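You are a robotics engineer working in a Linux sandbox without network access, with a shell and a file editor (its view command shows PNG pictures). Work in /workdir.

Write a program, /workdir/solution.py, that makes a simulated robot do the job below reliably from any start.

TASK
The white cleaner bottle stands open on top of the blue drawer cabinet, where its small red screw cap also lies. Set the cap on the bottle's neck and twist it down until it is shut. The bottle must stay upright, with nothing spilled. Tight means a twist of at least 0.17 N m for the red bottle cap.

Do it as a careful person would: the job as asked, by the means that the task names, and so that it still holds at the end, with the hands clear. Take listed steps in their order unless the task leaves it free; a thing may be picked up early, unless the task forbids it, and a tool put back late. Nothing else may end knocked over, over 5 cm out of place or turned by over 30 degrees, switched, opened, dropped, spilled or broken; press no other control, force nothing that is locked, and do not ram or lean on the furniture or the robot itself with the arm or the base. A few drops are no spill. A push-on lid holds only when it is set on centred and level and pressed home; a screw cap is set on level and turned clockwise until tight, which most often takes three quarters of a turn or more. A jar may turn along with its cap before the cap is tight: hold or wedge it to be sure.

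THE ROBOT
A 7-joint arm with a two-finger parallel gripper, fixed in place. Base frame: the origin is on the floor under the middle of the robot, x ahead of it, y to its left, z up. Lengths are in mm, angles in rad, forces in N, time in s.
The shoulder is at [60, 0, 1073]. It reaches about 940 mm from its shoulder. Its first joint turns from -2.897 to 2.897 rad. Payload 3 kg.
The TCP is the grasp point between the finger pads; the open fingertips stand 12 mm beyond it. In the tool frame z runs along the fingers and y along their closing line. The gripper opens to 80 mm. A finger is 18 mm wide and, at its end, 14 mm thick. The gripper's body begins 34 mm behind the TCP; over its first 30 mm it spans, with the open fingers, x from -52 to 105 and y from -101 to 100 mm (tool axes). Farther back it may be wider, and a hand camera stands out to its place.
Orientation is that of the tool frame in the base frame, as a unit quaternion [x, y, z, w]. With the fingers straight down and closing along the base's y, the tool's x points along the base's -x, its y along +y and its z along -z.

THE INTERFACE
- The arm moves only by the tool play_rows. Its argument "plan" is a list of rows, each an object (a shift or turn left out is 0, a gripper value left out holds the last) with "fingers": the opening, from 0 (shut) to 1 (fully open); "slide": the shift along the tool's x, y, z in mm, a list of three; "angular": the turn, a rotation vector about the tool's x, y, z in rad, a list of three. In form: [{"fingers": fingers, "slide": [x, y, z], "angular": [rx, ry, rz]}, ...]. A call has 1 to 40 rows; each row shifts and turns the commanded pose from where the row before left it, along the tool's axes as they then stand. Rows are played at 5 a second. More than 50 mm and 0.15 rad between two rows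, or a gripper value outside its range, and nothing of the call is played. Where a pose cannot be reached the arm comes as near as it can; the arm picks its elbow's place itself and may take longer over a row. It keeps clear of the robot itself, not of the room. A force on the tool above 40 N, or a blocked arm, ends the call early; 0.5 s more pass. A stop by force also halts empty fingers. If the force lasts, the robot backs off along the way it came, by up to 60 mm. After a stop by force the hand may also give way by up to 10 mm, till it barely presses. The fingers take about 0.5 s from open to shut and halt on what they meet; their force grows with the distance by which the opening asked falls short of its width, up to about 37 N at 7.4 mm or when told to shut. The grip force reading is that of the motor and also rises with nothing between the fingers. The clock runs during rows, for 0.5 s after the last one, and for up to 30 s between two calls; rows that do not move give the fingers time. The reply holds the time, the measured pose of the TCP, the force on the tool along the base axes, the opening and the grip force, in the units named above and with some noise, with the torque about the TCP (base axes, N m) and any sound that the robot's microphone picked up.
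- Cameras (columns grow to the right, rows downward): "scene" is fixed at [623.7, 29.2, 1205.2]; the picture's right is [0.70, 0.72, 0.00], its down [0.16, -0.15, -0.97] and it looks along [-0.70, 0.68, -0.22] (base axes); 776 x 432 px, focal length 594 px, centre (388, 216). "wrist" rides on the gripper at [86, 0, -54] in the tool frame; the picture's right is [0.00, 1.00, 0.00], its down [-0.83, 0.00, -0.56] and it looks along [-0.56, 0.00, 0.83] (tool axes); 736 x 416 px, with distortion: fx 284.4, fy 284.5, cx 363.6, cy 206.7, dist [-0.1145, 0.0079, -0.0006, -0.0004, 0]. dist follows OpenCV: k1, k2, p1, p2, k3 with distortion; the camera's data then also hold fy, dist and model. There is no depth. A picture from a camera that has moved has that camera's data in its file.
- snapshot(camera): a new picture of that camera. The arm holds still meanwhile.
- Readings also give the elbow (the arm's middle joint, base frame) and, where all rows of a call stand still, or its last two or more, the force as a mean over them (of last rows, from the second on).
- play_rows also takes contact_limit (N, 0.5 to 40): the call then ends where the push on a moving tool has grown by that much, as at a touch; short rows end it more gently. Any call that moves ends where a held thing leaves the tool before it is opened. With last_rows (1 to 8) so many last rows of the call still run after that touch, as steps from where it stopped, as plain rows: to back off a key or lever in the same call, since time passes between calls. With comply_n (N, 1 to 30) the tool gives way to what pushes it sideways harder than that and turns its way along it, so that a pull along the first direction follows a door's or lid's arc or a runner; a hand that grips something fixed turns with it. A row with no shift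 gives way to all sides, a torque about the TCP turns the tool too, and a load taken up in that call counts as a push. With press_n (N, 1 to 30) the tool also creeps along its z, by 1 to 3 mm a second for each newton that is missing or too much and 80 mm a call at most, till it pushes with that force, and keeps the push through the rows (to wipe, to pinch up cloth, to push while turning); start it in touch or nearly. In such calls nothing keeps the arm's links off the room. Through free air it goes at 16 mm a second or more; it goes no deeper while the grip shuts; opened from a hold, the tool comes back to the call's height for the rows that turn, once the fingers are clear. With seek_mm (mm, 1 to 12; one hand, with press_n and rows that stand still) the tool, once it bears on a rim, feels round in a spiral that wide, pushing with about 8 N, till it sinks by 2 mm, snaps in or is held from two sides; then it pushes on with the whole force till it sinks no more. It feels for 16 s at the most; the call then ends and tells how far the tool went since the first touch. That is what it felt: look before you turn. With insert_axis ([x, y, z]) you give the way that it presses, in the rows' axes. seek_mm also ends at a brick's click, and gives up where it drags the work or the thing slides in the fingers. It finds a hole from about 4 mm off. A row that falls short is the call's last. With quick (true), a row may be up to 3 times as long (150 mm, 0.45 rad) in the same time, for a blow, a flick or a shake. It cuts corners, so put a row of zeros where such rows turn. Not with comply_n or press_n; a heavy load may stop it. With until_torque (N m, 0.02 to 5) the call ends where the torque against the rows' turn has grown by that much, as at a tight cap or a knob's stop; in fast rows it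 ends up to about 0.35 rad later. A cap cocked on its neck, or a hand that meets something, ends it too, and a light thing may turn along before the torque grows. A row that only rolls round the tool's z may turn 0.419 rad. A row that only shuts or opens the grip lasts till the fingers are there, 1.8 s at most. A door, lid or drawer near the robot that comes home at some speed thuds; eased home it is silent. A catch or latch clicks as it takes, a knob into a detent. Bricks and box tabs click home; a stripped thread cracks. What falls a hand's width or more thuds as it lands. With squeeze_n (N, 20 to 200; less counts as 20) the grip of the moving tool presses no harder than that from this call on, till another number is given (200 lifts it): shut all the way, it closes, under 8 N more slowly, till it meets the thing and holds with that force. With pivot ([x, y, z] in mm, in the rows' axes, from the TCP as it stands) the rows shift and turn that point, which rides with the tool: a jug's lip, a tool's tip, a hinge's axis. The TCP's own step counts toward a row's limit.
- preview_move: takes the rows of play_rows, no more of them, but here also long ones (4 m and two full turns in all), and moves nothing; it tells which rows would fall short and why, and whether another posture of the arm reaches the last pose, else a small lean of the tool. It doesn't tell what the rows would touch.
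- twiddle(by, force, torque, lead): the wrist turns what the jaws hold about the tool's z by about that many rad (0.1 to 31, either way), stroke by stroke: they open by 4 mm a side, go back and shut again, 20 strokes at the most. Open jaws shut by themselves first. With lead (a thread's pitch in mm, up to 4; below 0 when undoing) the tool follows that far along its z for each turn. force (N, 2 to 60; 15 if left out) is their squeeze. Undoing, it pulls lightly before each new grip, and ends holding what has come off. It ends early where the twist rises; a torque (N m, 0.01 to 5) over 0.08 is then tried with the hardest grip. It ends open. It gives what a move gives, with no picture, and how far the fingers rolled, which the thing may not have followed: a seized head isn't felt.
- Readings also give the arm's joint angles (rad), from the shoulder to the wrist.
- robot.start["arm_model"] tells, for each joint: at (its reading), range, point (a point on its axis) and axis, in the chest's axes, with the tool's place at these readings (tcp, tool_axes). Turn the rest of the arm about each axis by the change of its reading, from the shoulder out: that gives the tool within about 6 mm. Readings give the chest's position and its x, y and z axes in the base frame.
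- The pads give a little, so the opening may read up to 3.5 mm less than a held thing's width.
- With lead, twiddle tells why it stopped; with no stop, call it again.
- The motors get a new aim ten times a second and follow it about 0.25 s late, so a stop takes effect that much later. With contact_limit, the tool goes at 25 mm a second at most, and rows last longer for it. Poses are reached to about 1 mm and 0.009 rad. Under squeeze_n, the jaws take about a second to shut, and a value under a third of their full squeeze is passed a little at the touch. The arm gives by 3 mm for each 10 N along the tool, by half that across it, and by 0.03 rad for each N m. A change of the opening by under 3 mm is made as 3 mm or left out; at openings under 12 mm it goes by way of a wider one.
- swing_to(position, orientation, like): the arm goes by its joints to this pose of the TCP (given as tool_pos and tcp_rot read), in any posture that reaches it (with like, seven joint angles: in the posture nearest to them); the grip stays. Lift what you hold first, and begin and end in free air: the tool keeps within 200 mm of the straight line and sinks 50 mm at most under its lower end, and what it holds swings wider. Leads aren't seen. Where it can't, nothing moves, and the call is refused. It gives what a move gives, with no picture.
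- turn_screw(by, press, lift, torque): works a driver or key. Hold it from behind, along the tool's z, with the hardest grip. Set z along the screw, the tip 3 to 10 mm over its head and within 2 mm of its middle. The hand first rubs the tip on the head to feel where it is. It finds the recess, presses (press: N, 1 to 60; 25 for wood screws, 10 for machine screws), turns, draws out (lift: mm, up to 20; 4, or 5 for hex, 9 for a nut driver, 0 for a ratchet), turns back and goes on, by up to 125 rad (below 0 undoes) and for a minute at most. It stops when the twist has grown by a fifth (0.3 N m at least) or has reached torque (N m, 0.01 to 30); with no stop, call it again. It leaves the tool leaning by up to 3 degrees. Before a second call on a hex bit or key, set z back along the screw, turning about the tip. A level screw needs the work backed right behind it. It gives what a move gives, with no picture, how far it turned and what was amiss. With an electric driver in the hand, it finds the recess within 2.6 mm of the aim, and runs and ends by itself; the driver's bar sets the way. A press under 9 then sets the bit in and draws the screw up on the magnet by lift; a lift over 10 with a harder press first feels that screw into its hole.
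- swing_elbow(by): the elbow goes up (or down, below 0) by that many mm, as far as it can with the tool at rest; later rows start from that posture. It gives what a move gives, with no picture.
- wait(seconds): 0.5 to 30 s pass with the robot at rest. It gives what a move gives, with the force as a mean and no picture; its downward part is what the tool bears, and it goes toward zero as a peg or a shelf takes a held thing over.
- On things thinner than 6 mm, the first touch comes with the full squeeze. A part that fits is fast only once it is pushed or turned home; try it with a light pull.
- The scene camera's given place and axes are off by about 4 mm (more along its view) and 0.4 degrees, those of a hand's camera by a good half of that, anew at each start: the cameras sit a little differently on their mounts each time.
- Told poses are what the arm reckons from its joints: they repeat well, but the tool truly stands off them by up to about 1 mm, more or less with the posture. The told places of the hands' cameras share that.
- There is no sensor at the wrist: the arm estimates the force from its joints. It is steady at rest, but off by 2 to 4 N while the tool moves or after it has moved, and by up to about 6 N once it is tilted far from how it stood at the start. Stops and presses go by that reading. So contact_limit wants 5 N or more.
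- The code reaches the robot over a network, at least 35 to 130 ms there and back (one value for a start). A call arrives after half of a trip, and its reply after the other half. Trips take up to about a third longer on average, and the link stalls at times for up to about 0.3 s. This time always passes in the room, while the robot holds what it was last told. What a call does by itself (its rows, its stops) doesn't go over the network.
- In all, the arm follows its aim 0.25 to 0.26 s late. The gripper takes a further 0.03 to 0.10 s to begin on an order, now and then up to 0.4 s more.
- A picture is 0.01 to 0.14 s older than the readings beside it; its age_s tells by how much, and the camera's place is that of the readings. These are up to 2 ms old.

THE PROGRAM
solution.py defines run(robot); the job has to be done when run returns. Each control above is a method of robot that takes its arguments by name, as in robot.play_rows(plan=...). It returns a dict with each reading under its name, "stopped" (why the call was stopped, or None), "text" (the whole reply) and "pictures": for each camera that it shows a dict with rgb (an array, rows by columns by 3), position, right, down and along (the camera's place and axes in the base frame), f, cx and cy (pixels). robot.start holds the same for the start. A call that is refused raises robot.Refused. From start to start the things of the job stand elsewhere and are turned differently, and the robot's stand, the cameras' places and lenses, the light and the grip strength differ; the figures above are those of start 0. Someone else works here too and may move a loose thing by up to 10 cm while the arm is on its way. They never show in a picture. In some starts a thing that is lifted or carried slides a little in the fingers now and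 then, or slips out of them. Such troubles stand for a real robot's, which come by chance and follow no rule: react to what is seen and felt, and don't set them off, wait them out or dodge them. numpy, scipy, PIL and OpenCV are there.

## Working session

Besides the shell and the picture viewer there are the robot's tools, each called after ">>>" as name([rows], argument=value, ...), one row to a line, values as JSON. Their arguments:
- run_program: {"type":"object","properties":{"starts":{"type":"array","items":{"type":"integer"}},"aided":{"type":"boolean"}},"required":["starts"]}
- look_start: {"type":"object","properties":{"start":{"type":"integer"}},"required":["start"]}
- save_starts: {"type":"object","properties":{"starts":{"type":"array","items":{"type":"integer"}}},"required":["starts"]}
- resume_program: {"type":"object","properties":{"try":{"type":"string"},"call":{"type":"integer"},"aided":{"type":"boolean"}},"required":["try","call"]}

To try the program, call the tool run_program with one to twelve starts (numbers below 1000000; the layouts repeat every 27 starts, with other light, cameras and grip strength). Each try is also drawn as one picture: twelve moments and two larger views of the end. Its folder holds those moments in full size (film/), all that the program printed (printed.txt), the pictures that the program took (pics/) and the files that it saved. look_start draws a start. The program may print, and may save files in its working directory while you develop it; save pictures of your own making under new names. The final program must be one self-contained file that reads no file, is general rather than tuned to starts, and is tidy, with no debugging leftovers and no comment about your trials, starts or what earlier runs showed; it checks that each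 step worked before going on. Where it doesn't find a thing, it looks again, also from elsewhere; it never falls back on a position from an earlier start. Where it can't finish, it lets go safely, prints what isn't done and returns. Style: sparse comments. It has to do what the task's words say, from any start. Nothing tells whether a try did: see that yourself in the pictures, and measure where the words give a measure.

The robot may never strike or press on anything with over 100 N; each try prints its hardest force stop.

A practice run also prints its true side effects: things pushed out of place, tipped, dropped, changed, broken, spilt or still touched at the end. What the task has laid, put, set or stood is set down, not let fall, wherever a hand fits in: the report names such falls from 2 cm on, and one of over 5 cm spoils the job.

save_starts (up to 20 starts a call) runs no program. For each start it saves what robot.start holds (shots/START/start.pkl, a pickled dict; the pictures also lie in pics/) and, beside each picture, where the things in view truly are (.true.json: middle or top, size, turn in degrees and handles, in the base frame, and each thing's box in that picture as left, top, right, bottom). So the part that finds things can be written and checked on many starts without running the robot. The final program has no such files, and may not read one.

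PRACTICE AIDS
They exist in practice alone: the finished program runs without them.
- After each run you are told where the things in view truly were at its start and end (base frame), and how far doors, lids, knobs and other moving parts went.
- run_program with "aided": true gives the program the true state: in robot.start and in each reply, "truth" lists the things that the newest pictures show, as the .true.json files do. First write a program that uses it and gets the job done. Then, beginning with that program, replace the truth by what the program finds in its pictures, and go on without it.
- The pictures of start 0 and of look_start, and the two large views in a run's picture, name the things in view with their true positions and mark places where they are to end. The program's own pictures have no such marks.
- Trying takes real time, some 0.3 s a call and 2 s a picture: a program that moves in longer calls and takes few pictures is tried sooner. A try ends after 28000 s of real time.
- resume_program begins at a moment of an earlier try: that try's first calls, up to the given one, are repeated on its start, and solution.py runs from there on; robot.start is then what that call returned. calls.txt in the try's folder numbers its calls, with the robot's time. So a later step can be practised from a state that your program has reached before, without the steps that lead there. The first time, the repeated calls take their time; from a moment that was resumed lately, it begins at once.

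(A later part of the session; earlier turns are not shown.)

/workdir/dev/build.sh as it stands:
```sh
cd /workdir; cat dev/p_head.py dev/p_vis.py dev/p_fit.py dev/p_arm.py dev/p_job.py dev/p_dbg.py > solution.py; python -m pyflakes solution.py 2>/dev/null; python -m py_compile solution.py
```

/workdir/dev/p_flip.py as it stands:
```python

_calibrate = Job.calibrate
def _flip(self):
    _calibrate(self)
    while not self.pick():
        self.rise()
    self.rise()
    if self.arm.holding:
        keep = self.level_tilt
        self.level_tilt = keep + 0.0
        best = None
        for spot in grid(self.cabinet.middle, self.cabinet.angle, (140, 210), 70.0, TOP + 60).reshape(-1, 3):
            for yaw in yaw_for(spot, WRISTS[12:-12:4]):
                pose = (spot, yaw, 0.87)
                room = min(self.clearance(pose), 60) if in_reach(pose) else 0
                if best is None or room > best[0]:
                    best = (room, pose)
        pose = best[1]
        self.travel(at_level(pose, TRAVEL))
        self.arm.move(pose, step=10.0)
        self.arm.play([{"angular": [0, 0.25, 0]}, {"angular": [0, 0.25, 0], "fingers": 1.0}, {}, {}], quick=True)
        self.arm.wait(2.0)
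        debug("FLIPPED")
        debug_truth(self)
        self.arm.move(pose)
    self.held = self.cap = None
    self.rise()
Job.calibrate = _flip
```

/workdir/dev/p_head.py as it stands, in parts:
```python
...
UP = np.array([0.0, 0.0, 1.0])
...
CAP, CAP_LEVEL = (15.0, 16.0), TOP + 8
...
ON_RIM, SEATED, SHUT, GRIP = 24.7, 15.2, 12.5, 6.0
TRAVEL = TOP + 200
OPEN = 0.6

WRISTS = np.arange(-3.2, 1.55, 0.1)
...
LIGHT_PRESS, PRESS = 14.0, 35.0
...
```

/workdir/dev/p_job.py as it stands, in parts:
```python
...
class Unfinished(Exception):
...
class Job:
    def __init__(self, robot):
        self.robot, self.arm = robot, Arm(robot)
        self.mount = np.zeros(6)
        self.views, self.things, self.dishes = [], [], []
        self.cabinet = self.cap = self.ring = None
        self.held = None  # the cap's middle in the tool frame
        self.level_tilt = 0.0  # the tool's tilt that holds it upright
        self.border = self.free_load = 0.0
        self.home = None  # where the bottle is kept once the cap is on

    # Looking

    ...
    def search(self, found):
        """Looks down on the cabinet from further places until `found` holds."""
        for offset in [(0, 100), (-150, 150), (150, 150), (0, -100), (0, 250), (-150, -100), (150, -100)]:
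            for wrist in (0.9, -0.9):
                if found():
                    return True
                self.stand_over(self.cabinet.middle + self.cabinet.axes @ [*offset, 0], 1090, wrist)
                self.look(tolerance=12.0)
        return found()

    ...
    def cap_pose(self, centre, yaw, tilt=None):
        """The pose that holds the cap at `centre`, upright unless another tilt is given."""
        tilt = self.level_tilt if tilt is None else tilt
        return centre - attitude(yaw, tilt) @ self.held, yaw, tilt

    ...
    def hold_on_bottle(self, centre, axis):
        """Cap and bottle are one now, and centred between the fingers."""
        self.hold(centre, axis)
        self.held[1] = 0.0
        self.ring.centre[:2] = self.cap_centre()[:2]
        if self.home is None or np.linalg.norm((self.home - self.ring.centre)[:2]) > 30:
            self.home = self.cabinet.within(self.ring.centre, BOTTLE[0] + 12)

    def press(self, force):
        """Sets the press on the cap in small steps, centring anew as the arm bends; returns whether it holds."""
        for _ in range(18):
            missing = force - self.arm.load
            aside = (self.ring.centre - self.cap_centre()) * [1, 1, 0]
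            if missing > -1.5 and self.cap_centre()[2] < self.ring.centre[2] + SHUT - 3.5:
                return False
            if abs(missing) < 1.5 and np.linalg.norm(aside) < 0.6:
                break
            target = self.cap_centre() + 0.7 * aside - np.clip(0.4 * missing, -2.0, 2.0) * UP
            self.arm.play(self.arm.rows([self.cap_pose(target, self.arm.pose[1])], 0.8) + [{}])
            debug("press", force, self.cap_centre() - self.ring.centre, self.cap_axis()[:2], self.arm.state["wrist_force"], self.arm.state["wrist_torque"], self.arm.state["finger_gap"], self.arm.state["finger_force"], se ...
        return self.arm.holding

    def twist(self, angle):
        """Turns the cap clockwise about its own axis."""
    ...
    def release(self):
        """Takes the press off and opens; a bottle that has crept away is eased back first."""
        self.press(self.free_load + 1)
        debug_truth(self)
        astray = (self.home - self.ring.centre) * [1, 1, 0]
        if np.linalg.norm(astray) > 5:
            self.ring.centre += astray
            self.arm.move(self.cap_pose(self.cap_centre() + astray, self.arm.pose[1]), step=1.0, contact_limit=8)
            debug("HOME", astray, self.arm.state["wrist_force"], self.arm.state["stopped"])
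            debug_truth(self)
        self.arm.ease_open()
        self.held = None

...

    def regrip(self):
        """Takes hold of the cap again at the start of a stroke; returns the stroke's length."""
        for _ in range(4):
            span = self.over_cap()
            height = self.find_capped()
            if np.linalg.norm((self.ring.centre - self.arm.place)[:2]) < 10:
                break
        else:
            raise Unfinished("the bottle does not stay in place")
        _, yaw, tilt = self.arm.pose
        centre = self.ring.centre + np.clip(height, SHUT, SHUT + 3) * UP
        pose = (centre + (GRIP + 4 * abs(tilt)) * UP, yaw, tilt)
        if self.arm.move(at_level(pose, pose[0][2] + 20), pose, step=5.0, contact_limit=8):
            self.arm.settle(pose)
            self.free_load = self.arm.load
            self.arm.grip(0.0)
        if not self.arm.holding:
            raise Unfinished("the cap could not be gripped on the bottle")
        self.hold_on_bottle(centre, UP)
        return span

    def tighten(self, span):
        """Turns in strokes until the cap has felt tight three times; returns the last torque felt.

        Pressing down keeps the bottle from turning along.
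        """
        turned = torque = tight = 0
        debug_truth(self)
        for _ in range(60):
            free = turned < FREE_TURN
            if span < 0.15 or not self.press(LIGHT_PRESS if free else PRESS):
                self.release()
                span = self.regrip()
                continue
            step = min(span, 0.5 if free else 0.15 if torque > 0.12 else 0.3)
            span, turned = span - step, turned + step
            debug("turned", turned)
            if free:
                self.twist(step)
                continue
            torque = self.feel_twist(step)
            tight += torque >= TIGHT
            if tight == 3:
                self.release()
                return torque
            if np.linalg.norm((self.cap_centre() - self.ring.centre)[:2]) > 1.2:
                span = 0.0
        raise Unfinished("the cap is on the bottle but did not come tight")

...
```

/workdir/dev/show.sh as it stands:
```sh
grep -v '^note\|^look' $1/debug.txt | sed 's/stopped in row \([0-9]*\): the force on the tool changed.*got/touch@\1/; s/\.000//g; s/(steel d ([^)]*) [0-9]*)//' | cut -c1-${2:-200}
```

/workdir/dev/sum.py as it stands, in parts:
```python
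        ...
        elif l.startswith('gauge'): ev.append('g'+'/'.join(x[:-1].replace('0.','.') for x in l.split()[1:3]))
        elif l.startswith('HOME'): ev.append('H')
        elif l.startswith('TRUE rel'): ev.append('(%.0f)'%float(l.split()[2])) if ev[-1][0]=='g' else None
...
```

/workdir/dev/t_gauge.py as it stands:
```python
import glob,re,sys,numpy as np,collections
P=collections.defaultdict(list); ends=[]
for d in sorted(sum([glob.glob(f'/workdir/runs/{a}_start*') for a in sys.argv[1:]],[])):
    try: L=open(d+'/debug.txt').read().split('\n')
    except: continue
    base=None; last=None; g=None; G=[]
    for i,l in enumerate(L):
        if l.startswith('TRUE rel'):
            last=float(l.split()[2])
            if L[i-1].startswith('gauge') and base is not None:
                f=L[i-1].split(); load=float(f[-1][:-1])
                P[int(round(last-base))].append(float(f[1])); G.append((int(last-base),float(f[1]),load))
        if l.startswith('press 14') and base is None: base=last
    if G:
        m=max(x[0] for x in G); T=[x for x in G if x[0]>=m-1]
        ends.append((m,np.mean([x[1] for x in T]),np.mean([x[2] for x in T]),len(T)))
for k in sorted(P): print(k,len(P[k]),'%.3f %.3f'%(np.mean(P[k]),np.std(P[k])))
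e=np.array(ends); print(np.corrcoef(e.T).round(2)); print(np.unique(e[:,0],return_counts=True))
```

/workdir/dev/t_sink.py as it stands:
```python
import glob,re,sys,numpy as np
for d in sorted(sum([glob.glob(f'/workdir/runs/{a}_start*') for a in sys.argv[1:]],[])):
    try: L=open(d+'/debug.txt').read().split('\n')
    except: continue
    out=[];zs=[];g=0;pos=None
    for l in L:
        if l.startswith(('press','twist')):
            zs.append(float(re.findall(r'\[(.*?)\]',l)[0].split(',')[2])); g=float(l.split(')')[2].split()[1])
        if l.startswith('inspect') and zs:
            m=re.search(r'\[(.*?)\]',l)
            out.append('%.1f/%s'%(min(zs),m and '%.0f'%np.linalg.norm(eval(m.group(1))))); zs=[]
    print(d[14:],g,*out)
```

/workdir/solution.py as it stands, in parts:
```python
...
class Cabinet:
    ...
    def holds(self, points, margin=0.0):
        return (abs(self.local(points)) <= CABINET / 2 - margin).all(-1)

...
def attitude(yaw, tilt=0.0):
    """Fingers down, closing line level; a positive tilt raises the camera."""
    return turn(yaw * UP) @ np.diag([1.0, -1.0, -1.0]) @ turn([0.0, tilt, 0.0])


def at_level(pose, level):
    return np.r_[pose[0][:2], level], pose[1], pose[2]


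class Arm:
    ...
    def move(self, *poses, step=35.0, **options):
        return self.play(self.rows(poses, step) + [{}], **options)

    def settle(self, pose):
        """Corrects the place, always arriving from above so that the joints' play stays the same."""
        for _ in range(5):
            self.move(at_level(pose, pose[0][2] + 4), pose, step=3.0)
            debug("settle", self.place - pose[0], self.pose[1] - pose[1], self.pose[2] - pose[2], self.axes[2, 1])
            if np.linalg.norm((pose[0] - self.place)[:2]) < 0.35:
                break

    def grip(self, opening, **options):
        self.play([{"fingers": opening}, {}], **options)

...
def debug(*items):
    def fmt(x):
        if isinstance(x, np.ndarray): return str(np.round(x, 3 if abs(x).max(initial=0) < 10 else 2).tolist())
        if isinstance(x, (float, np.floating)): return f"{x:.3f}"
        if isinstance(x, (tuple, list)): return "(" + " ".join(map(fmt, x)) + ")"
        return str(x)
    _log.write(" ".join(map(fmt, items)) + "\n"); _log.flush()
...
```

```bash
cd /workdir && python - <<'E'
def sub(path, pairs):
    s=open(path).read()
    for a,b in pairs:
        assert s.count(a)==1,(a,s.count(a))
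        s=s.replace(a,b)
    open(path,'w').write(s)
sub('dev/p_head.py',[('OPEN = 0.6\n','OPEN, NARROW = 0.6, 0.26\n')])
sub('dev/p_job.py',[
('''        self.home = None  # where the bottle is kept once the cap is on
''','''        self.home = None  # where the bottle is kept once the cap is on
        self.weak_grip = False
'''),
('''        """Sets the press on the cap in small steps, centring anew as the arm bends; returns whether it holds."""
''','''        """Sets the press on the cap in small steps, centring anew as the arm bends; False if the fingers slid."""
'''),
('''        return self.arm.holding

    def twist''','''        return True

    def twist'''),
('''        if np.linalg.norm(astray) > 5:
''','''        if self.arm.holding and np.linalg.norm(astray) > 5:
'''),
('''    def regrip(self):
''','''    def grip_on_bottle(self, centre):
        _, yaw, tilt = self.arm.pose
        pose = (centre + (GRIP + 4 * abs(tilt)) * UP, yaw, tilt)
        if self.arm.move(at_level(pose, pose[0][2] + 20), pose, step=5.0, contact_limit=8):
            self.arm.settle(pose)
            self.free_load = self.arm.load
            self.arm.grip(0.0)
        if not self.arm.holding:
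            raise Unfinished("the cap could not be gripped on the bottle")
        self.hold_on_bottle(centre, UP)

    def rest_on_top(self, centre):
        """Brings the fingertips over the cap's top, to turn it by friction where a grip would slide."""
        _, yaw, self.level_tilt = self.arm.pose
        lower_edge = np.array([-np.clip(90 * self.level_tilt, -9, 9), 0, 12])
        self.held = lower_edge - CAP[1] / 2 * attitude(0.0, self.level_tilt)[2]
        self.arm.grip(NARROW)
        self.arm.settle(self.cap_pose(centre + 4 * UP, yaw))
        self.free_load = self.arm.load

    def regrip(self):
'''),
('''        _, yaw, tilt = self.arm.pose
        centre = self.ring.centre + np.clip(height, SHUT, SHUT + 3) * UP
        pose = (centre + (GRIP + 4 * abs(tilt)) * UP, yaw, tilt)
        if self.arm.move(at_level(pose, pose[0][2] + 20), pose, step=5.0, contact_limit=8):
            self.arm.settle(pose)
            self.free_load = self.arm.load
            self.arm.grip(0.0)
        if not self.arm.holding:
            raise Unfinished("the cap could not be gripped on the bottle")
        self.hold_on_bottle(centre, UP)
        return span
''','''        take_hold = self.rest_on_top if self.weak_grip else self.grip_on_bottle
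        take_hold(self.ring.centre + np.clip(height, SHUT, SHUT + 3) * UP)
        return span
'''),
('''            if span < 0.15 or not self.press(LIGHT_PRESS if free else PRESS):
                self.release()
''','''            if span >= 0.15 and not self.press(LIGHT_PRESS if free else PRESS):
                self.weak_grip, span = True, 0.0
                debug("WEAK")
            if span < 0.15:
                self.release()
'''),
('for _ in range(18):\n            missing','for _ in range(22):\n            missing'),
])
E
cat > dev/p_weak.py <<'E'

_regrip = Job.regrip
def _weak(self):
    self._n = getattr(self, "_n", 0) + 1
    if self._n >= 2: self.weak_grip = True
    return _regrip(self)
Job.regrip = _weak
E
sed -i "s/elif l.startswith('HOME')/elif l.startswith('WEAK'): ev.append('WEAK')\n        elif l.startswith('HOME')/" dev/sum.py
sh dev/build.sh; cat dev/p_weak.py >> solution.py; python -m py_compile solution.py
```

```text
(no output)
```

>>> run_program(starts=[333,330,320,341,342,343,344,345], aided=true)

```text
start 333: the program ran to its end; ended at 387 s after 229 calls; force stops 2, the hardest at 40 N; side effects: none; picture: runs/040_start333/film.png
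truly, at the start (base frame, mm): cleaner bottle middle [287.0, 745.0, 874.0], turned -122.0 degrees; sponge middle [-140.0, 580.0, 736.0]
truly, at the end (base frame, mm): cleaner bottle middle [280.0, 745.0, 874.0], turned -176.0 degrees; red bottle cap middle [280.0, 745.0, 944.0], turned 100.0 degrees; steel dish middle [220.0, 843.0, 825.0], turned 0.0 degrees; blue wiping cloth middle [242.0, 482.0, 801.0], its own corners [[116.0, 360.0, 801.0], [355.0, 355.0, 802.0], [362.0, 597.0, 801.0], [123.0, 601.0, 801.0]], 100% lying open
truly, parts that move: top cabinet drawer slides from 0 (shut) to 420 (open) mm: 0 at the start, 0 to 0 on the way, 0 at the end
The cap is on the bottle and tight, at about 0.22 N m.

start 330: the program ran to its end; ended at 418 s after 248 calls; force stops 0; side effects: none; picture: runs/040_start330/film.png
truly, at the start (base frame, mm): cleaner bottle middle [18.0, 820.0, 874.0], turned 132.0 degrees
truly, at the end (base frame, mm): cleaner bottle middle [17.0, 811.0, 874.0], turned 69.0 degrees; red bottle cap middle [17.0, 811.0, 944.0], turned 83.0 degrees; tub lid middle [-140.0, 800.0, 776.0], turned 0.0 degrees; steel dish middle [220.0, 889.0, 825.0], turned 0.0 degrees; parts tub middle [-140.0, 800.0, 749.0], turned 0.0 degrees; sponge middle [-140.0, 630.0, 736.0]; blue wiping cloth middle [242.0, 532.0, 801.0], its own corners [[116.0, 410.0, 801.0], [355.0, 405.0, 802.0], [362.0, 647.0, 801.0], [123.0, 651.0, 801.0]], 100% lying open
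truly, parts that move: top cabinet drawer slides from 0 (shut) to 420 (open) mm: 0 at the start, 0 to 0 on the way, 0 at the end; print button slides from 0 (shut) to 3 (open) mm: -0 at the start, -0 to -0 on the way, -0 at the end; label printer lid turns from 0 (shut) to 100 (open) degrees: -0 at the start, -0 to -0 on the way, -0 at the end
The cap is on the bottle and tight, at about 0.22 N m.

start 320: the program ran to its end; ended at 290 s after 168 calls; force stops 0; side effects: none; picture: runs/040_start320/film.png
truly, at the start (base frame, mm): cleaner bottle middle [317.0, 702.0, 874.0], turned 91.0 degrees; sponge middle [-40.0, 580.0, 736.0]
truly, at the end (base frame, mm): cleaner bottle middle [316.0, 703.0, 874.0], turned 69.0 degrees; red bottle cap middle [316.0, 703.0, 944.0], turned -123.0 degrees; steel dish middle [320.0, 856.0, 825.0], turned 0.0 degrees; blue wiping cloth middle [342.0, 482.0, 801.0], its own corners [[216.0, 360.0, 801.0], [455.0, 355.0, 802.0], [462.0, 597.0, 801.0], [223.0, 601.0, 801.0]], 100% lying open
truly, parts that move: top cabinet drawer slides from 0 (shut) to 420 (open) mm: 0 at the start, 0 to 0 on the way, 0 at the end
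The cap is on the bottle and tight, at about 0.21 N m.

start 341: the program ran to its end; ended at 240 s after 144 calls; force stops 0; side effects: none; picture: runs/040_start341/film.png
truly, at the start (base frame, mm): cleaner bottle middle [144.0, 703.0, 874.0], turned 95.0 degrees; flux remover spray button middle [-435.0, 670.0, 862.0], slid to -0.0 (shut 0.0, open 3.0); sponge middle [-90.0, 580.0, 736.0]; job card middle [-270.0, 590.0, 720.0], turned -3.0 degrees; print button middle [-307.0, 750.0, 784.0], slid to -0.0 (shut 0.0, open 3.0); tub lid middle [-90.0, 750.0, 776.0], turned 0.0 degrees; blue ink pad middle [-215.0, 690.0, 726.0], turned 0.0 degrees; flux remover can middle [-435.0, 670.0, 785.0], turned 0.0 degrees; label printer switch middle [-363.0, 750.0, 789.0], turned to 0.0 degrees (shut 0.0, open 60.0); board brush middle [-430.0, 560.0, 736.0], turned 90.0 degrees
truly, at the end (base frame, mm): cleaner bottle middle [146.0, 703.0, 874.0], turned 72.0 degrees; red bottle cap middle [146.0, 703.0, 944.0], turned 54.0 degrees; steel dish middle [323.0, 770.0, 825.0], turned 0.0 degrees; blue wiping cloth middle [292.0, 482.0, 801.0], its own corners [[166.0, 360.0, 801.0], [405.0, 355.0, 802.0], [412.0, 597.0, 801.0], [173.0, 601.0, 801.0]], 100% lying open; tub lid middle [-90.0, 750.0, 776.0], turned 0.0 degrees; parts tub middle [-90.0, 750.0, 749.0], turned 0.0 degrees
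truly, parts that move: flux remover spray button slides from 0 (shut) to 3 (open) mm: -0 at the start, -0 to -0 on the way, -0 at the end; print button slides from 0 (shut) to 3 (open) mm: -0 at the start, -0 to -0 on the way, -0 at the end; label printer switch turns from 0 (shut) to 60 (open) degrees: 0 at the start, 0 to 0 on the way, 0 at the end; top cabinet drawer slides from 0 (shut) to 420 (open) mm: 0 at the start, 0 to 0 on the way, 0 at the end
The cap is on the bottle and tight, at about 0.20 N m.

start 342: the program ran to its end; ended at 252 s after 151 calls; force stops 0; side effects: none; picture: runs/040_start342/film.png
truly, at the start (base frame, mm): cleaner bottle middle [209.0, 735.0, 874.0], turned 12.0 degrees; blue wiping cloth middle [342.0, 482.0, 801.0], its own corners [[216.0, 360.0, 801.0], [455.0, 355.0, 802.0], [462.0, 597.0, 801.0], [223.0, 601.0, 801.0]], 100% lying open; sponge middle [-40.0, 580.0, 736.0]
truly, at the end (base frame, mm): cleaner bottle middle [209.0, 736.0, 874.0], turned -12.0 degrees; red bottle cap middle [209.0, 736.0, 944.0], turned 125.0 degrees; steel dish middle [420.0, 770.0, 825.0], turned 0.0 degrees; tub lid middle [-40.0, 750.0, 776.0], turned 0.0 degrees; blue wiping cloth middle [342.0, 482.0, 801.0], its own corners [[216.0, 360.0, 801.0], [455.0, 355.0, 802.0], [462.0, 597.0, 801.0], [223.0, 601.0, 801.0]], 100% lying open
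The cap is on the bottle and tight, at about 0.20 N m.

start 343: the program ran to its end; ended at 301 s after 185 calls; force stops 1, the hardest at 40 N; side effects: none; picture: runs/040_start343/film.png
truly, at the start (base frame, mm): cleaner bottle middle [236.0, 736.0, 874.0], turned 121.0 degrees; blue wiping cloth middle [292.0, 532.0, 801.0], its own corners [[166.0, 410.0, 801.0], [405.0, 405.0, 802.0], [412.0, 647.0, 801.0], [173.0, 651.0, 801.0]], 100% lying open
truly, at the end (base frame, mm): cleaner bottle middle [232.0, 735.0, 874.0], turned 88.0 degrees; red bottle cap middle [232.0, 735.0, 944.0], turned -151.0 degrees; steel dish middle [270.0, 859.0, 825.0], turned 0.0 degrees; blue wiping cloth middle [292.0, 532.0, 801.0], its own corners [[166.0, 410.0, 801.0], [405.0, 405.0, 802.0], [412.0, 647.0, 801.0], [173.0, 651.0, 801.0]], 100% lying open
truly, parts that move: top cabinet drawer slides from 0 (shut) to 420 (open) mm: 0 at the start, 0 to 0 on the way, 0 at the end
The cap is on the bottle and tight, at about 0.20 N m.

start 344: the program ran to its end; ended at 298 s after 168 calls; force stops 0; side effects: none; picture: runs/040_start344/film.png
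truly, at the start (base frame, mm): cleaner bottle middle [242.0, 693.0, 874.0], turned 146.0 degrees; sponge middle [-140.0, 580.0, 736.0]
truly, at the end (base frame, mm): cleaner bottle middle [240.0, 692.0, 874.0], turned 106.0 degrees; red bottle cap middle [240.0, 692.0, 944.0], turned 157.0 degrees; steel dish middle [220.0, 813.0, 825.0], turned 0.0 degrees; blue wiping cloth middle [242.0, 482.0, 801.0], its own corners [[116.0, 360.0, 801.0], [355.0, 355.0, 802.0], [362.0, 597.0, 801.0], [123.0, 601.0, 801.0]], 100% lying open
truly, parts that move: top cabinet drawer slides from 0 (shut) to 420 (open) mm: 0 at the start, 0 to 0 on the way, 0 at the end
The cap is on the bottle and tight, at about 0.19 N m.

start 345: the program ran to its end; ended at 310 s after 174 calls; force stops 0; side effects: none; picture: runs/040_start345/film.png
truly, at the start (base frame, mm): cleaner bottle middle [74.0, 779.0, 874.0], turned 29.0 degrees; blue wiping cloth middle [242.0, 482.0, 801.0], its own corners [[116.0, 360.0, 801.0], [355.0, 355.0, 802.0], [362.0, 597.0, 801.0], [123.0, 601.0, 801.0]], 100% lying open
truly, at the end (base frame, mm): cleaner bottle middle [81.0, 784.0, 874.0], turned -20.0 degrees; red bottle cap middle [81.0, 784.0, 944.0], turned 105.0 degrees; steel dish middle [188.0, 770.0, 825.0], turned 0.0 degrees; tub lid middle [-140.0, 750.0, 776.0], turned 0.0 degrees; parts tub middle [-140.0, 750.0, 749.0], turned 0.0 degrees; blue wiping cloth middle [242.0, 482.0, 801.0], its own corners [[116.0, 360.0, 801.0], [355.0, 355.0, 802.0], [362.0, 597.0, 801.0], [123.0, 601.0, 801.0]], 100% lying open
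truly, parts that move: print button slides from 0 (shut) to 3 (open) mm: -0 at the start, -0 to -0 on the way, -0 at the end
The cap is on the bottle and tight, at about 0.21 N m.
```

```bash
cd /workdir; python dev/sum.py 040 | cut -c1-1100; python dev/t_sink.py 040; python dev/t_gauge.py 040; for s in 333 345; do sh dev/show.sh runs/040_start$s 170 | grep -v '^settle\|^press' | awk '/^gauge/{c++} c>=1' | head -60; done
```

```text
start320 G STOP( stopped in row 11: the held thing left the t) LOST |? |? G t15 | | g.02/.60 (232) g.09/.41 (248) g.28/.92 (263) g.19/.93 (263) g.21/1.07 (263) | OK 0.21 N m.
start330 G s t24 t24 t24 t15 H | | g.02/.90 (230) g.05/.92 (247) g.17/1.03 (257) g.16/2.09 (257) | g.19/.69 (260) g.17/.71 (262) g.16/.43 (261) g.15/.07 (261) g.21/.10 (262) g.17/.47 (261) g.22/1.07 (262) | OK 0.22 N m.
start333 G t15 | | g.00/.82 (233) g.08/.63 (249) g.21/.83 (262) g.19/.90 (263) STOP( stopped in row 7: the force on the tool pass) g.11/2.57 (263) | STOP( stopped in row 3: the force on the tool pass) | g.22/.05 (264) | OK 0.22 N m.
start341 G t24 t24 t15 | | g.03/.33 (231) g.08/.49 (247) g.19/.43 (261) g.21/1.07 (263) g.20/1.39 (262) | OK 0.20 N m.
start342 G t14 | | g.03/.60 (232) g.06/.93 (248) g.21/.16 (262) g.19/.73 (263) g.20/.98 (262) | OK 0.20 N m.
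start343 G t25 t15 | | g.01/.98 (230) g.07/.27 (247) g.23/.44 (262) g.22/.80 (263) STOP( stopped in row 4: the force on the tool pass) | g.20/1.39 (263) | OK 0.20 N m.
start344 G t25 t16 s | | g.03/.30 (233) g.09/.34 (250) g.21/.71 (263) g.20/.99 (263) g.14/.97 (263) g.16/1.07 (263) g.19/1.54 (263) | OK 0.19 N m.
start345 G t23 t24 t14 | | g.02/.29 (219) g.00/.39 (235) g.11/.40 (252) g.21/.79 (262) g.14/.32 (261) g.21/.13 (262) g.21/.14 (263) | OK 0.21 N m.
040_start320 0.1 13.6/1 12.3/1 11.9/1
040_start330 0.2 13.8/4 12.1/1 11.5/3 11.5/4
040_start333 0.4 13.6/1 12.1/0 11.7/5 11.5/1 11.8/1
040_start341 0.0 14.1/1 12.3/2 12.3/1
040_start342 0.8 13.8/0 12.2/1 11.4/1
040_start343 0.3 14.0/1 11.9/0 12.5/2 12.7/1
040_start344 0.1 13.8/1 11.9/1 11.9/2
040_start345 0.2 14.0/4 12.0/2 11.6/2
219 1 0.020 0.000
230 2 0.015 0.005
231 1 0.030 0.000
232 2 0.025 0.005
233 2 0.015 0.015
235 1 0.000 0.000
247 3 0.067 0.012
248 2 0.075 0.015
249 1 0.080 0.000
250 1 0.090 0.000
252 1 0.110 0.000
257 2 0.165 0.005
260 1 0.190 0.000
261 5 0.162 0.017
262 10 0.207 0.015
263 15 0.194 0.037
264 1 0.220 0.000
[[ 1.   -0.09 -0.25 -0.61]
 [-0.09  1.    0.35 -0.57]
 [-0.25  0.35  1.   -0.05]
 [-0.61 -0.57 -0.05  1.  ]]
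(array([262., 263., 264.]), array([1, 6, 1]))
gauge 0 0.820 (-1 1.900 34.100)
TRUE rel 233 bottle -124 (286 744 874) 0 cap -177 (286 744 944) 0
turned 4.400
twist 0.300 [0.48, -0.33, 11.97] [-0.002, 0.006] (0.400 2.400 33.300) (-0.220 -0.460 0.140) 21.300 0.500 None
gauge 0.080 0.639 (-0.200 1.900 33.400)
TRUE rel 249 bottle -125 (286 744 874) 0 cap 166 (286 744 944) 0
turned 4.700
twist 0.300 [0.18, -0.96, 11.73] [-0.002, -0.0] (0.500 2.200 36.300) (-0.360 -0.040 0.180) 21.300 0.300 None
gauge 0.210 0.835 (0.500 2.200 36.100)
TRUE rel 262 bottle -129 (285 743 874) 0 cap 149 (285 744 943) 0
turned 4.850
twist 0.150 [-0.73, -0.05, 11.87] [0.002, 0.005] (-1.100 0.400 34.600) (-0.350 -0.090 0.180) 21.300 0.300 None
gauge 0.190 0.906 (-0.500 0.300 34.800)
TRUE rel 263 bottle -137 (284 744 874) 0 cap 140 (284 744 943) 0
turned 5
STOP 233.300 [287.6, 753.6, 965.0] stopped in row 7: the force on the tool passed its limit at 40 N (the readings are from after the stop); the commanded pose is now the 
twist 0.150 [0.65, 0.91, 12.54] [-0.002, 0.002] (0.200 -0.900 4.400) (0 -0.160 0.010) 21.300 0 stopped in row 7: the force on the tool passed its limit at 40 N (the readi
turned 5.300
twist 0.300 [-2.77, 0.53, 11.81] [0.005, -0.007] (3 0.300 34) (-0.390 0.090 0.100) 21.300 0.100 None
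gauge 0.110 2.573 (0.600 0.900 34)
TRUE rel 263 bottle -157 (280 745 874) 0 cap 120 (280 745 943) 0
TRUE rel 263 bottle -157 (282 745 874) 1 cap 120 (282 745 944) 1
PIC 288.400 ([284.6, 745.2, 975.5] 5.563 -0.134) -1.408 ((cleaner (281 745 874) 0) (red bot (281 745 944) 0) )
inspect 0.542 ([-4.816, 0.065, 0.0] 0.149) (11.864 0.289)
turned 5.600
STOP 316.400 [275.7, 752.3, 964.8] stopped in row 3: the force on the tool passed its limit at 40 N (the readings are from after the stop); the commanded pose is now the 
twist 0.300 [0.7, 1.54, 12.37] [-0.002, 0.005] (0 -0.300 3.600) (0.010 -0.170 0.050) 20.300 0.100 stopped in row 3: the force on the tool passed its limit at 40 N (the re
TRUE rel 263 bottle -160 (280 745 874) 0 cap 117 (279 745 944) 0
PIC 323.200 ([280.1, 745.9, 977.4] 5.572 -0.141) -1.408 ((cleaner (280 746 874) 0) (red bot (280 746 944) 0) )
inspect 0.532 ([-0.781, 0.72, 0.0] 0.083) (11.832 0.301)
turned 5.900
twist 0.300 [0.1, -0.04, 11.83] [-0.003, 0.006] (-2.500 -2.100 33.300) (-0.180 -0.500 0.080) 20.600 0.100 None
gauge 0.220 0.053 (-2.600 -1.600 33.300)
TRUE rel 264 bottle -176 (280 745 874) 0 cap 100 (280 745 943) 0
TRUE rel 264 bottle -176 (280 745 874) 0 cap 100 (280 745 944) 0
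PIC 383.600 ([276.1, 751.7, 989.9] 5.278 -0.143) -1.112 ((cleaner (280 745 874) 0) (red bot (280 745 944) 0) )
inspect 0.501 ([-0.124, -0.755, 0.0] 0.199) (11.792 0.185)
gauge 0.020 0.297 (-0.800 -3.600 33.200)
TRUE rel 219 bottle 12 (79 783 874) 0 cap -179 (79 783 944) 0
turned 4.400
twist 0.300 [-0.37, -0.07, 12.23] [0.001, 0.004] (0.500 -4.900 35.700) (0.050 -0.050 -0.120) 21 0 None
gauge 0 0.393 (0.300 -4.100 35.600)
TRUE rel 235 bottle 11 (79 784 874) 0 cap 164 (79 784 944) 0
turned 4.700
twist 0.300 [-0.46, -0.18, 11.9] [0.006, -0.0] (-2.200 -3.400 35.100) (-0.020 -0.010 -0.030) 21 0 None
gauge 0.110 0.400 (-1.800 -2.900 34.900)
TRUE rel 252 bottle 11 (79 784 874) 0 cap 147 (79 784 944) 0
turned 5
twist 0.300 [-0.84, 0.1, 11.85] [0.004, -0.008] (0.300 0.500 35.800) (0.040 0.010 0.170) 21 0 None
gauge 0.210 0.799 (0.200 0.100 35.800)
TRUE rel 262 bottle 4 (79 784 874) 0 cap 130 (79 784 943) 0
turned 5.150
twist 0.150 [0.28, -0.0, 11.79] [-0.004, -0.002] (-0.500 2.200 33.300) (-0.220 -0.020 0.100) 21 0 None
gauge 0.140 0.323 (-0.400 1.900 33.400)
TRUE rel 261 bottle -5 (81 784 874) 0 cap 122 (81 784 943) 0
turned 5.300
twist 0.150 [0.12, 0.08, 12.01] [0.003, -0.001] (-0.800 0.700 36.400) (-0.300 0.100 0.130) 21 0 None
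gauge 0.210 0.134 (-0.800 0.600 36.300)
TRUE rel 262 bottle -12 (81 784 874) 0 cap 114 (81 784 943) 0
turned 5.450
twist 0.150 [-0.17, -0.07, 11.61] [0.003, -0.001] (-0.200 0 35.900) (-0.010 0.080 0.140) 21 0 None
gauge 0.210 0.141 (-0.300 -0.400 36.200)
TRUE rel 263 bottle -20 (81 784 874) 0 cap 105 (81 784 943) 0
TRUE rel 263 bottle -20 (81 784 874) 0 cap 105 (81 784 944) 0
PIC 305.700 ([84.3, 788.3, 988.3] 4.200 -0.148) 0.445 ((cleaner (81 784 874) 0) (red bot (81 784 944) 0) )
inspect 0.513 ([1.443, 1.466, 0.0] 0.126) (11.578 0.232)
```

```bash
cd /workdir && sh dev/build.sh; cat dev/p_flip.py >> solution.py; python -m py_compile solution.py
```

```text
(no output)
```

>>> run_program(starts=[346,347,348,349,350,351,352,353], aided=true)

```text
start 346: the program ran to its end; ended at 415 s after 235 calls; force stops 0; side effects: none; picture: runs/041_start346/film.png
truly, at the start (base frame, mm): cleaner bottle middle [59.0, 769.0, 874.0], turned -157.0 degrees; red bottle cap middle [115.0, 670.0, 808.0], turned 0.0 degrees; blue wiping cloth middle [292.0, 482.0, 801.0], its own corners [[166.0, 360.0, 801.0], [405.0, 355.0, 802.0], [412.0, 597.0, 801.0], [173.0, 601.0, 801.0]], 100% lying open; steel dish middle [235.0, 770.0, 825.0], turned 0.0 degrees; sponge middle [-90.0, 580.0, 736.0]
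truly, at the end (base frame, mm): cleaner bottle middle [77.0, 768.0, 874.0], turned 176.0 degrees; red bottle cap middle [77.0, 768.0, 944.0], turned 49.0 degrees; steel dish middle [235.0, 770.0, 825.0], turned 0.0 degrees; tub lid middle [-90.0, 750.0, 776.0], turned 0.0 degrees; parts tub middle [-90.0, 750.0, 749.0], turned 0.0 degrees; label printer plug middle [-90.0, 925.0, 753.0], turned 0.0 degrees; sponge middle [-90.0, 580.0, 736.0]
truly, parts that move: print button slides from 0 (shut) to 3 (open) mm: -0 at the start, -0 to -0 on the way, -0 at the end; label printer lid turns from 0 (shut) to 100 (open) degrees: -0 at the start, -0 to -0 on the way, -0 at the end
The cap is on the bottle and tight, at about 0.22 N m.

start 347: the program ran to its end; ended at 490 s after 277 calls; force stops 0; side effects: none; picture: runs/041_start347/film.png
truly, at the start (base frame, mm): cleaner bottle middle [317.0, 702.0, 874.0], turned 91.0 degrees; blue wiping cloth middle [342.0, 482.0, 801.0], its own corners [[216.0, 360.0, 801.0], [455.0, 355.0, 802.0], [462.0, 597.0, 801.0], [223.0, 601.0, 801.0]], 100% lying open
truly, at the end (base frame, mm): cleaner bottle middle [315.0, 699.0, 874.0], turned 68.0 degrees; red bottle cap middle [315.0, 699.0, 944.0], turned 114.0 degrees; steel dish middle [320.0, 856.0, 825.0], turned 0.0 degrees; blue wiping cloth middle [357.0, 488.0, 801.0], its own corners [[224.0, 374.0, 801.0], [462.0, 354.0, 802.0], [484.0, 595.0, 801.0], [246.0, 614.0, 801.0]], 100% lying open
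truly, parts that move: top cabinet drawer slides from 0 (shut) to 420 (open) mm: 0 at the start, 0 to 0 on the way, 0 at the end
The cap is on the bottle and tight, at about 0.23 N m.

start 348: the program ran to its end; ended at 527 s after 260 calls; force stops 0; side effects: none; picture: runs/041_start348/film.png
truly, at the start (base frame, mm): cleaner bottle middle [337.0, 383.0, 874.0], turned -168.0 degrees; steel dish middle [293.0, 477.0, 825.0], turned -135.0 degrees; red bottle cap middle [308.0, 633.0, 808.0], turned -135.0 degrees
truly, at the end (base frame, mm): cleaner bottle middle [337.0, 383.0, 874.0], turned -168.0 degrees; red bottle cap middle [405.0, 689.0, 808.0], turned -108.0 degrees; steel dish middle [293.0, 477.0, 825.0], turned -135.0 degrees; blue wiping cloth middle [205.0, 756.0, 801.0], its own corners [[211.0, 931.0, 801.0], [35.0, 768.0, 802.0], [198.0, 589.0, 801.0], [373.0, 751.0, 801.0]], 100% lying open
Not done: the cap could not be set on the bottle

start 349: the program ran to its end; ended at 447 s after 246 calls; force stops 0; side effects: none; picture: runs/041_start349/film.png
truly, at the start (base frame, mm): cleaner bottle middle [120.0, 721.0, 874.0], turned 154.0 degrees; blue wiping cloth middle [292.0, 482.0, 801.0], its own corners [[166.0, 360.0, 801.0], [405.0, 355.0, 802.0], [412.0, 597.0, 801.0], [173.0, 601.0, 801.0]], 100% lying open; red bottle cap middle [228.0, 670.0, 808.0], turned 0.0 degrees
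truly, at the end (base frame, mm): cleaner bottle middle [115.0, 720.0, 874.0], turned 131.0 degrees; red bottle cap middle [115.0, 720.0, 944.0], turned -160.0 degrees; steel dish middle [348.0, 770.0, 825.0], turned 0.0 degrees; tub lid middle [-90.0, 750.0, 776.0], turned 0.0 degrees; parts tub middle [-90.0, 750.0, 749.0], turned 0.0 degrees; blue wiping cloth middle [297.0, 483.0, 801.0], its own corners [[172.0, 361.0, 801.0], [411.0, 356.0, 802.0], [418.0, 598.0, 801.0], [179.0, 603.0, 801.0]], 100% lying open
The cap is on the bottle and tight, at about 0.19 N m.

start 350: the program ran to its end; ended at 423 s after 242 calls; force stops 0; side effects: none; picture: runs/041_start350/film.png
truly, at the start (base frame, mm): cleaner bottle middle [216.0, 797.0, 874.0], turned 1.0 degrees; sponge middle [-140.0, 630.0, 736.0]
truly, at the end (base frame, mm): cleaner bottle middle [215.0, 799.0, 874.0], turned -23.0 degrees; red bottle cap middle [215.0, 799.0, 944.0], turned -46.0 degrees; steel dish middle [319.0, 820.0, 825.0], turned 0.0 degrees; blue wiping cloth middle [235.0, 533.0, 801.0], its own corners [[115.0, 406.0, 801.0], [354.0, 411.0, 802.0], [350.0, 653.0, 801.0], [112.0, 647.0, 801.0]], 100% lying open
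truly, parts that move: top cabinet drawer slides from 0 (shut) to 420 (open) mm: 0 at the start, 0 to 0 on the way, 0 at the end
The cap is on the bottle and tight, at about 0.23 N m.

start 351: the program ran to its end; ended at 450 s after 230 calls; force stops 0; side effects: cloth was pushed out of place; picture: runs/041_start351/film.png
truly, at the start (base frame, mm): cleaner bottle middle [71.0, 594.0, 874.0], turned -27.0 degrees; sponge middle [-140.0, 580.0, 736.0]
truly, at the end (base frame, mm): cleaner bottle middle [68.0, 593.0, 874.0], turned -61.0 degrees; red bottle cap middle [68.0, 593.0, 944.0], turned 67.0 degrees; blue wiping cloth middle [313.0, 493.0, 801.0], its own corners [[181.0, 378.0, 801.0], [419.0, 360.0, 802.0], [439.0, 601.0, 801.0], [201.0, 619.0, 801.0]], 100% lying open; tub lid middle [-140.0, 750.0, 776.0], turned 0.0 degrees; sponge middle [-140.0, 580.0, 736.0]
truly, parts that move: top cabinet drawer slides from 0 (shut) to 420 (open) mm: 0 at the start, 0 to 0 on the way, 0 at the end
The cap is on the bottle and tight, at about 0.25 N m.

start 352: the program ran to its end; ended at 468 s after 255 calls; force stops 0; side effects: cloth was pushed out of place; picture: runs/041_start352/film.png
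truly, at the start (base frame, mm): cleaner bottle middle [45.0, 755.0, 874.0], turned -135.0 degrees; sponge middle [-140.0, 580.0, 736.0]
truly, at the end (base frame, mm): cleaner bottle middle [40.0, 755.0, 874.0], turned -158.0 degrees; red bottle cap middle [40.0, 755.0, 944.0], turned -72.0 degrees; steel dish middle [273.0, 770.0, 825.0], turned 0.0 degrees; tub lid middle [-140.0, 750.0, 776.0], turned 0.0 degrees; parts tub middle [-140.0, 750.0, 749.0], turned 0.0 degrees; label printer plug middle [-140.0, 925.0, 753.0], turned 0.0 degrees; blue wiping cloth middle [292.0, 552.0, 801.0], its own corners [[127.0, 493.0, 801.0], [342.0, 389.0, 802.0], [450.0, 606.0, 801.0], [235.0, 710.0, 801.0]], 100% lying open
truly, parts that move: print button slides from 0 (shut) to 3 (open) mm: -0 at the start, -0 to -0 on the way, -0 at the end
The cap is on the bottle and tight, at about 0.20 N m.

start 353: the program ran to its end; ended at 388 s after 212 calls; force stops 0; side effects: none; picture: runs/041_start353/film.png
truly, at the start (base frame, mm): cleaner bottle middle [203.0, 692.0, 874.0], turned -136.0 degrees
truly, at the end (base frame, mm): cleaner bottle middle [204.0, 695.0, 874.0], turned -158.0 degrees; red bottle cap middle [204.0, 695.0, 944.0], turned 175.0 degrees; steel dish middle [220.0, 812.0, 825.0], turned 0.0 degrees; blue wiping cloth middle [242.0, 482.0, 801.0], its own corners [[117.0, 359.0, 801.0], [356.0, 355.0, 802.0], [362.0, 597.0, 801.0], [123.0, 601.0, 801.0]], 100% lying open
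truly, parts that move: top cabinet drawer slides from 0 (shut) to 420 (open) mm: 0 at the start, 0 to 0 on the way, 0 at the end
The cap is on the bottle and tight, at about 0.26 N m.
```

```bash
cd /workdir; python dev/sum.py 041 | cut -c1-700; sh dev/show.sh runs/041_start351 200 | grep -v '^settle\|^press\|^hollow' | awk '/^FLIPPED/{c++} c>=1' | head -70
```

```text
start346 G [C@58s>200,476 t180] |? |? G P [C@118s>427,623 t90] newB newB newB G P [C@167s>362,482 t0] newB G s t15 H [B@238s>75,770 t0] | | g.02/.43 (0) g.06/.78 (16) g.16/.81 (29) g.19/.52 (30) g.21/.30 (31) g.22/.94 (31) | OK 0.22 N m.
start347 G [C@62s>249,487 t179] |? |? G P [C@121s>278,468 t180] newC newB G P [C@171s>267,484 t89] newC newB G P [C@214s>272,482 t0] G t25 t25 t26 t25 t25 t25 t16 | | g.01/.47 (157) g.08/.68 (173) g.24/.38 (188) g.26/.61 (189) g.23/.52 (188) | OK 0.23 N m.
start348 G [C@62s>128,747 t180] |? |? G P [C@137s>387,636 t180] | |? G STOP( stopped in row 4: the held thing left the to) P |? |? G P newC newC newC G P [C@315s>229,681 t179] |? |? G P newC newC newC G P [C@449s>405,689 t180] Not done: the cap could not be set on the bottle
start349 G [C@63s>190,486 t178] |? |? newB G P [C@126s>284,484 t90] G P [C@171s>216,483 t0] newB G t25 t25 t16 | | g.03/.24 (106) g.06/.23 (123) g.24/.27 (138) g.24/.93 (138) g.19/1.46 (138) | OK 0.19 N m.
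start350 G [C@60s>172,529 t90] |? |? G P [C@140s>95,602 t0] G t15 | | g-.02/.48 (438) | g.01/.72 (455) g.18/.18 (471) g.25/.34 (476) g.23/.64 (477) H | OK 0.23 N m.
start351 G [C@69s>256,511 t180] |? |? G P [C@119s>327,469 t175] |? |? G P [C@187s>312,488 t90] G P [C@216s>312,484 t0] G s t16 s | | g-.04/1.15 (264) g-.02/.49 (282) g.14/.86 (298) g.18/1.09 (302) g.18/.77 (305) g.25/.93 (307) | OK 0.25 N m.
start352 G [C@68s>139,474 t178] |? |? newB G P [C@126s>235,552 t180] newC G P G P [C@228s>238,482 t0] G t25 t16 | | g.01/1.02 (205) g.05/.48 (222) g.21/.28 (235) g.23/.89 (236) g.20/.86 (236) | OK 0.20 N m.
start353 G [C@62s>146,483 t179] |? |? G P [C@116s>170,492 t90] newC G P [C@160s>171,490 t0] G t24 t24 t15 | | g.02/.85 (137) g.07/.52 (154) g.22/.18 (170) g.23/.31 (173) g.26/.63 (173) | OK 0.26 N m.
FLIPPED
TRUE rel 0 bottle -27 (71 594 874) 0 cap 47 (256 511 809) 180
PIC 69 ([69.9, 595.4, 1023.9] 4.695 0.001) -0.197 ((cleaner (71 594 874) 0) (red bot (256 511 809) 180) )
inspect 0.521 ([0.077, 0.282, 0.0] 0.162) None
inspect None None None
PIC 72.300 ([242.8, 689.4, 1089.4] 3.554 0.003) 0.613 ((cleaner (71 594 874) 0)  (red bot (256 511 809) 180))
NEW THING (15 16) [256.15, 511.97, 808.0] [0.0, 0.0, 1.0] 0.234 None
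dish (([377.73, 767.49, 850.0] 0.222) ([373.73, 763.49, 850.0] 0.237))
option -75.634 ([256.28, 508.44, 816.99] 4.746 -0.489) 58.867
PIC 78.400 ([256.0, 509.0, 999.6] 4.743 -0.493) -0.721 ((cleaner (71 594 874) 0) (red bot (256 511 809) 180) )
dish (([377.73, 767.49, 850.0] 0.222) ([373.73, 763.49, 850.0] 0.202))
PIC 85.400 ([256.4, 508.5, 863.8] 4.749 -0.488) -1.702 ((cleaner (71 594 874) 0) (red bot (256 511 809) 180) )
PIC 88.300 ([255.4, 508.4, 818.9] 4.749 -0.483) -1.817 ((cleaner (71 594 874) 0) (red bot (256 511 809) 180) )
PIC 89.900 ([255.0, 508.6, 818.9] 4.751 -0.486) -1.824 ((cleaner (71 594 874) 0) (red bot (255 511 809) 180) )
held [1.37, -0.74, 10.76] 0.349 ([-0.467, 0.743, 0.247] 0.622) 28.300
option -1.376 ([308.05, 492.72, 825.24] 5.133 0.873) 53.780
put [310.68, 485.17, 816.51] [0.401, -0.891, -0.211] None
TRUE rel 12 bottle -27 (71 594 874) 0 cap 35 (311 485 816) 103
dish (([377.73, 767.49, 850.0] 0.222) ([377.73, 767.49, 850.0] 0.179))
option -20.677 ([312.13, 481.96, 821.62] 5.135 -0.489) 69.911
PIC 119.600 ([311.5, 482.4, 999.4] 5.135 -0.485) -1.503 ((cleaner (71 594 874) 0) (red bot (327 469 809) 175) )
dish (([377.73, 767.49, 850.0] 0.222) ([377.73, 763.49, 850.0] 0.161))
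PIC 123.700 ([69.8, 595.1, 1025.8] 4.693 -0) -0.152 ((cleaner (71 594 874) 0) (red bot (327 469 809) 175) )
inspect 0.407 ([0.376, 0.246, 0.0] 0.132) None
inspect None None None
PIC 127.100 ([241.6, 690.1, 1089.3] 3.556 0.002) 0.632 ((cleaner (71 594 874) 0)  (red bot (327 469 809) 175))
NEW THING (15 16) [326.16, 469.47, 808.0] [0.0, 0.0, 1.0] 0.207 None
dish (([377.73, 767.49, 850.0] 0.222) ([377.73, 763.49, 850.0] 0.161))
option -75.634 ([325.75, 465.96, 816.99] 4.597 -0.489) 58.849
PIC 132.800 ([326.7, 466.6, 999.5] 4.603 -0.489) -0.667 ((cleaner (71 594 874) 0) (red bot (327 469 809) 175) )
dish (([377.73, 767.49, 850.0] 0.222) ([377.73, 767.49, 850.0] 0.165))
PIC 139.800 ([327.4, 466.5, 862.7] 4.594 -0.492) 0.618 ((cleaner (71 594 874) 0) (red bot (327 469 809) 175) )
PIC 142.800 ([325.4, 466.7, 820.0] 4.594 -0.492) 0.653 ((cleaner (71 594 874) 0) (red bot (327 469 809) 175) )
PIC 144.300 ([325.4, 466.6, 820.0] 4.594 -0.492) 0.653 ((cleaner (71 594 874) 0) (red bot (326 469 809) 175) )
held [2.28, 0.12, 11.56] 0.313 ([0.011, -0.116, -0.006] 1.088) 29
option -1.376 ([307.51, 493.92, 824.49] 5.133 0.873) 52.845
put [311.64, 484.18, 816.64] [0.403, -0.893, -0.203] None
TRUE rel -64 bottle -27 (71 594 874) 0 cap 111 (311 486 816) 101
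dish (([377.73, 767.49, 850.0] 0.222) ([377.73, 767.49, 850.0] 0.116))
option -20.674 ([313.09, 480.97, 821.62] 5.136 -0.489) 70.005
PIC 175.700 ([313.0, 481.1, 999.7] 5.135 -0.488) -1.506 ((cleaner (71 594 874) 0) (red bot (312 487 816) 90) )
dish (([377.73, 767.49, 850.0] 0.222) ([377.73, 767.49, 850.0] 0.114))
PIC 182.500 ([309.9, 486.4, 868.9] 5.135 -0.488) -2.005 ((cleaner (71 594 874) 0) (red bot (312 487 816) 90) )
PIC 185.500 ([312.5, 486.0, 823.8] 5.135 -0.486) -2.117 ((cleaner (71 594 874) 0) (red bot (312 487 816) 90) )
PIC 187.100 ([312.4, 486.1, 823.9] 5.135 -0.486) -2.115 ((cleaner (71 594 874) 0) (red bot (312 488 815) 90) )
held [1.186, 0.729, 9.145] 0.386 ([0.06, -0.729, -0.032] 1.116) 28.800
option -1.376 ([308.55, 491.6, 820.46] 5.133 0.873) 50.670
put [311.38, 484.0, 815.19] [0.088, -0.192, 0.977] None
TRUE rel 119 bottle -27 (70 594 874) 1 cap -72 (312 483 817) 6
dish (([377.73, 767.49, 850.0] 0.221) ([369.73, 683.49, 850.0] 0.145))
option 8 ([311.38, 484.0, 814.0] 4.633 0) 101.964
PIC 216.600 ([312.3, 483.8, 999.5] 4.635 -0.004) -0.593 ((cleaner (71 594 874) 0) (red bot (312 484 809) 0) )
dish (([377.73, 767.49, 850.0] 0.221) ([369.73, 691.49, 850.0] 0.170))
PIC 223.600 ([309.0, 484.1, 861.9] 4.632 0.003) -0.829 ((cleaner (71 594 874) 0) (red bot (312 484 809) 0) )
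PIC 226.900 ([311.5, 485.3, 816.8] 4.632 -0.001) -0.899 ((cleaner (71 594 874) 0) (red bot (312 484 809) 0) )
PIC 228.500 ([311.5, 485.3, 816.9] 4.632 -0.001) -0.899 ((cleaner (71 594 874) 0) (red bot (311 484 809) 0) )
held [0.267, 0.744, 8.696] 0.270 ([-0.13, -0.744, 0.0] 0.859) 28.300
PIC 235.600 ([69.4, 595.4, 999.2] 5.842 -0) -1.330 ((cleaner (71 594 874) 0) (red bot (70 595 988) 3) )
hold (-2.716 -0.062 0.072 0.260 36) 28.300
SLIP
PIC 237.300 ([69.8, 594.7, 985.0] 5.850 0.009) -1.358 ((cleaner (71 594 874) 0) (red bot (71 594 974) 4) )
hold (-0.049 -0.158 0.060 0.294 36) 28.300
PIC 238.900 ([69.7, 594.5, 973.8] 5.842 -0.010) -1.374 ((cleaner (71 594 874) 0) (red bot (70 594 962) 3) )
hold (0.290 -0.656 0.064 0.290 36) 28.300
STOP 248.200 [69.6, 594.9, 958.5] touch@9 () (2.297 0.372 -0.787 2.011 0.337 0.888 -1.374)
touch [0.0, 0.0, 0.0] [-0.25, 0.0, 16.13] (1.400 1.500 2) touch@9
PIC 248.200 ([69.6, 594.9, 958.5] 5.844 -0) -1.374 ((cleaner (72 594 875) 2) (red bot (70 595 947) 2) )
hold (-8.084 -0.457 0.038 0.218 30) 28.300
SLIP
TRUE rel 46 bottle -27 (72 594 875) 2 cap 1 (70 595 947) 2
```

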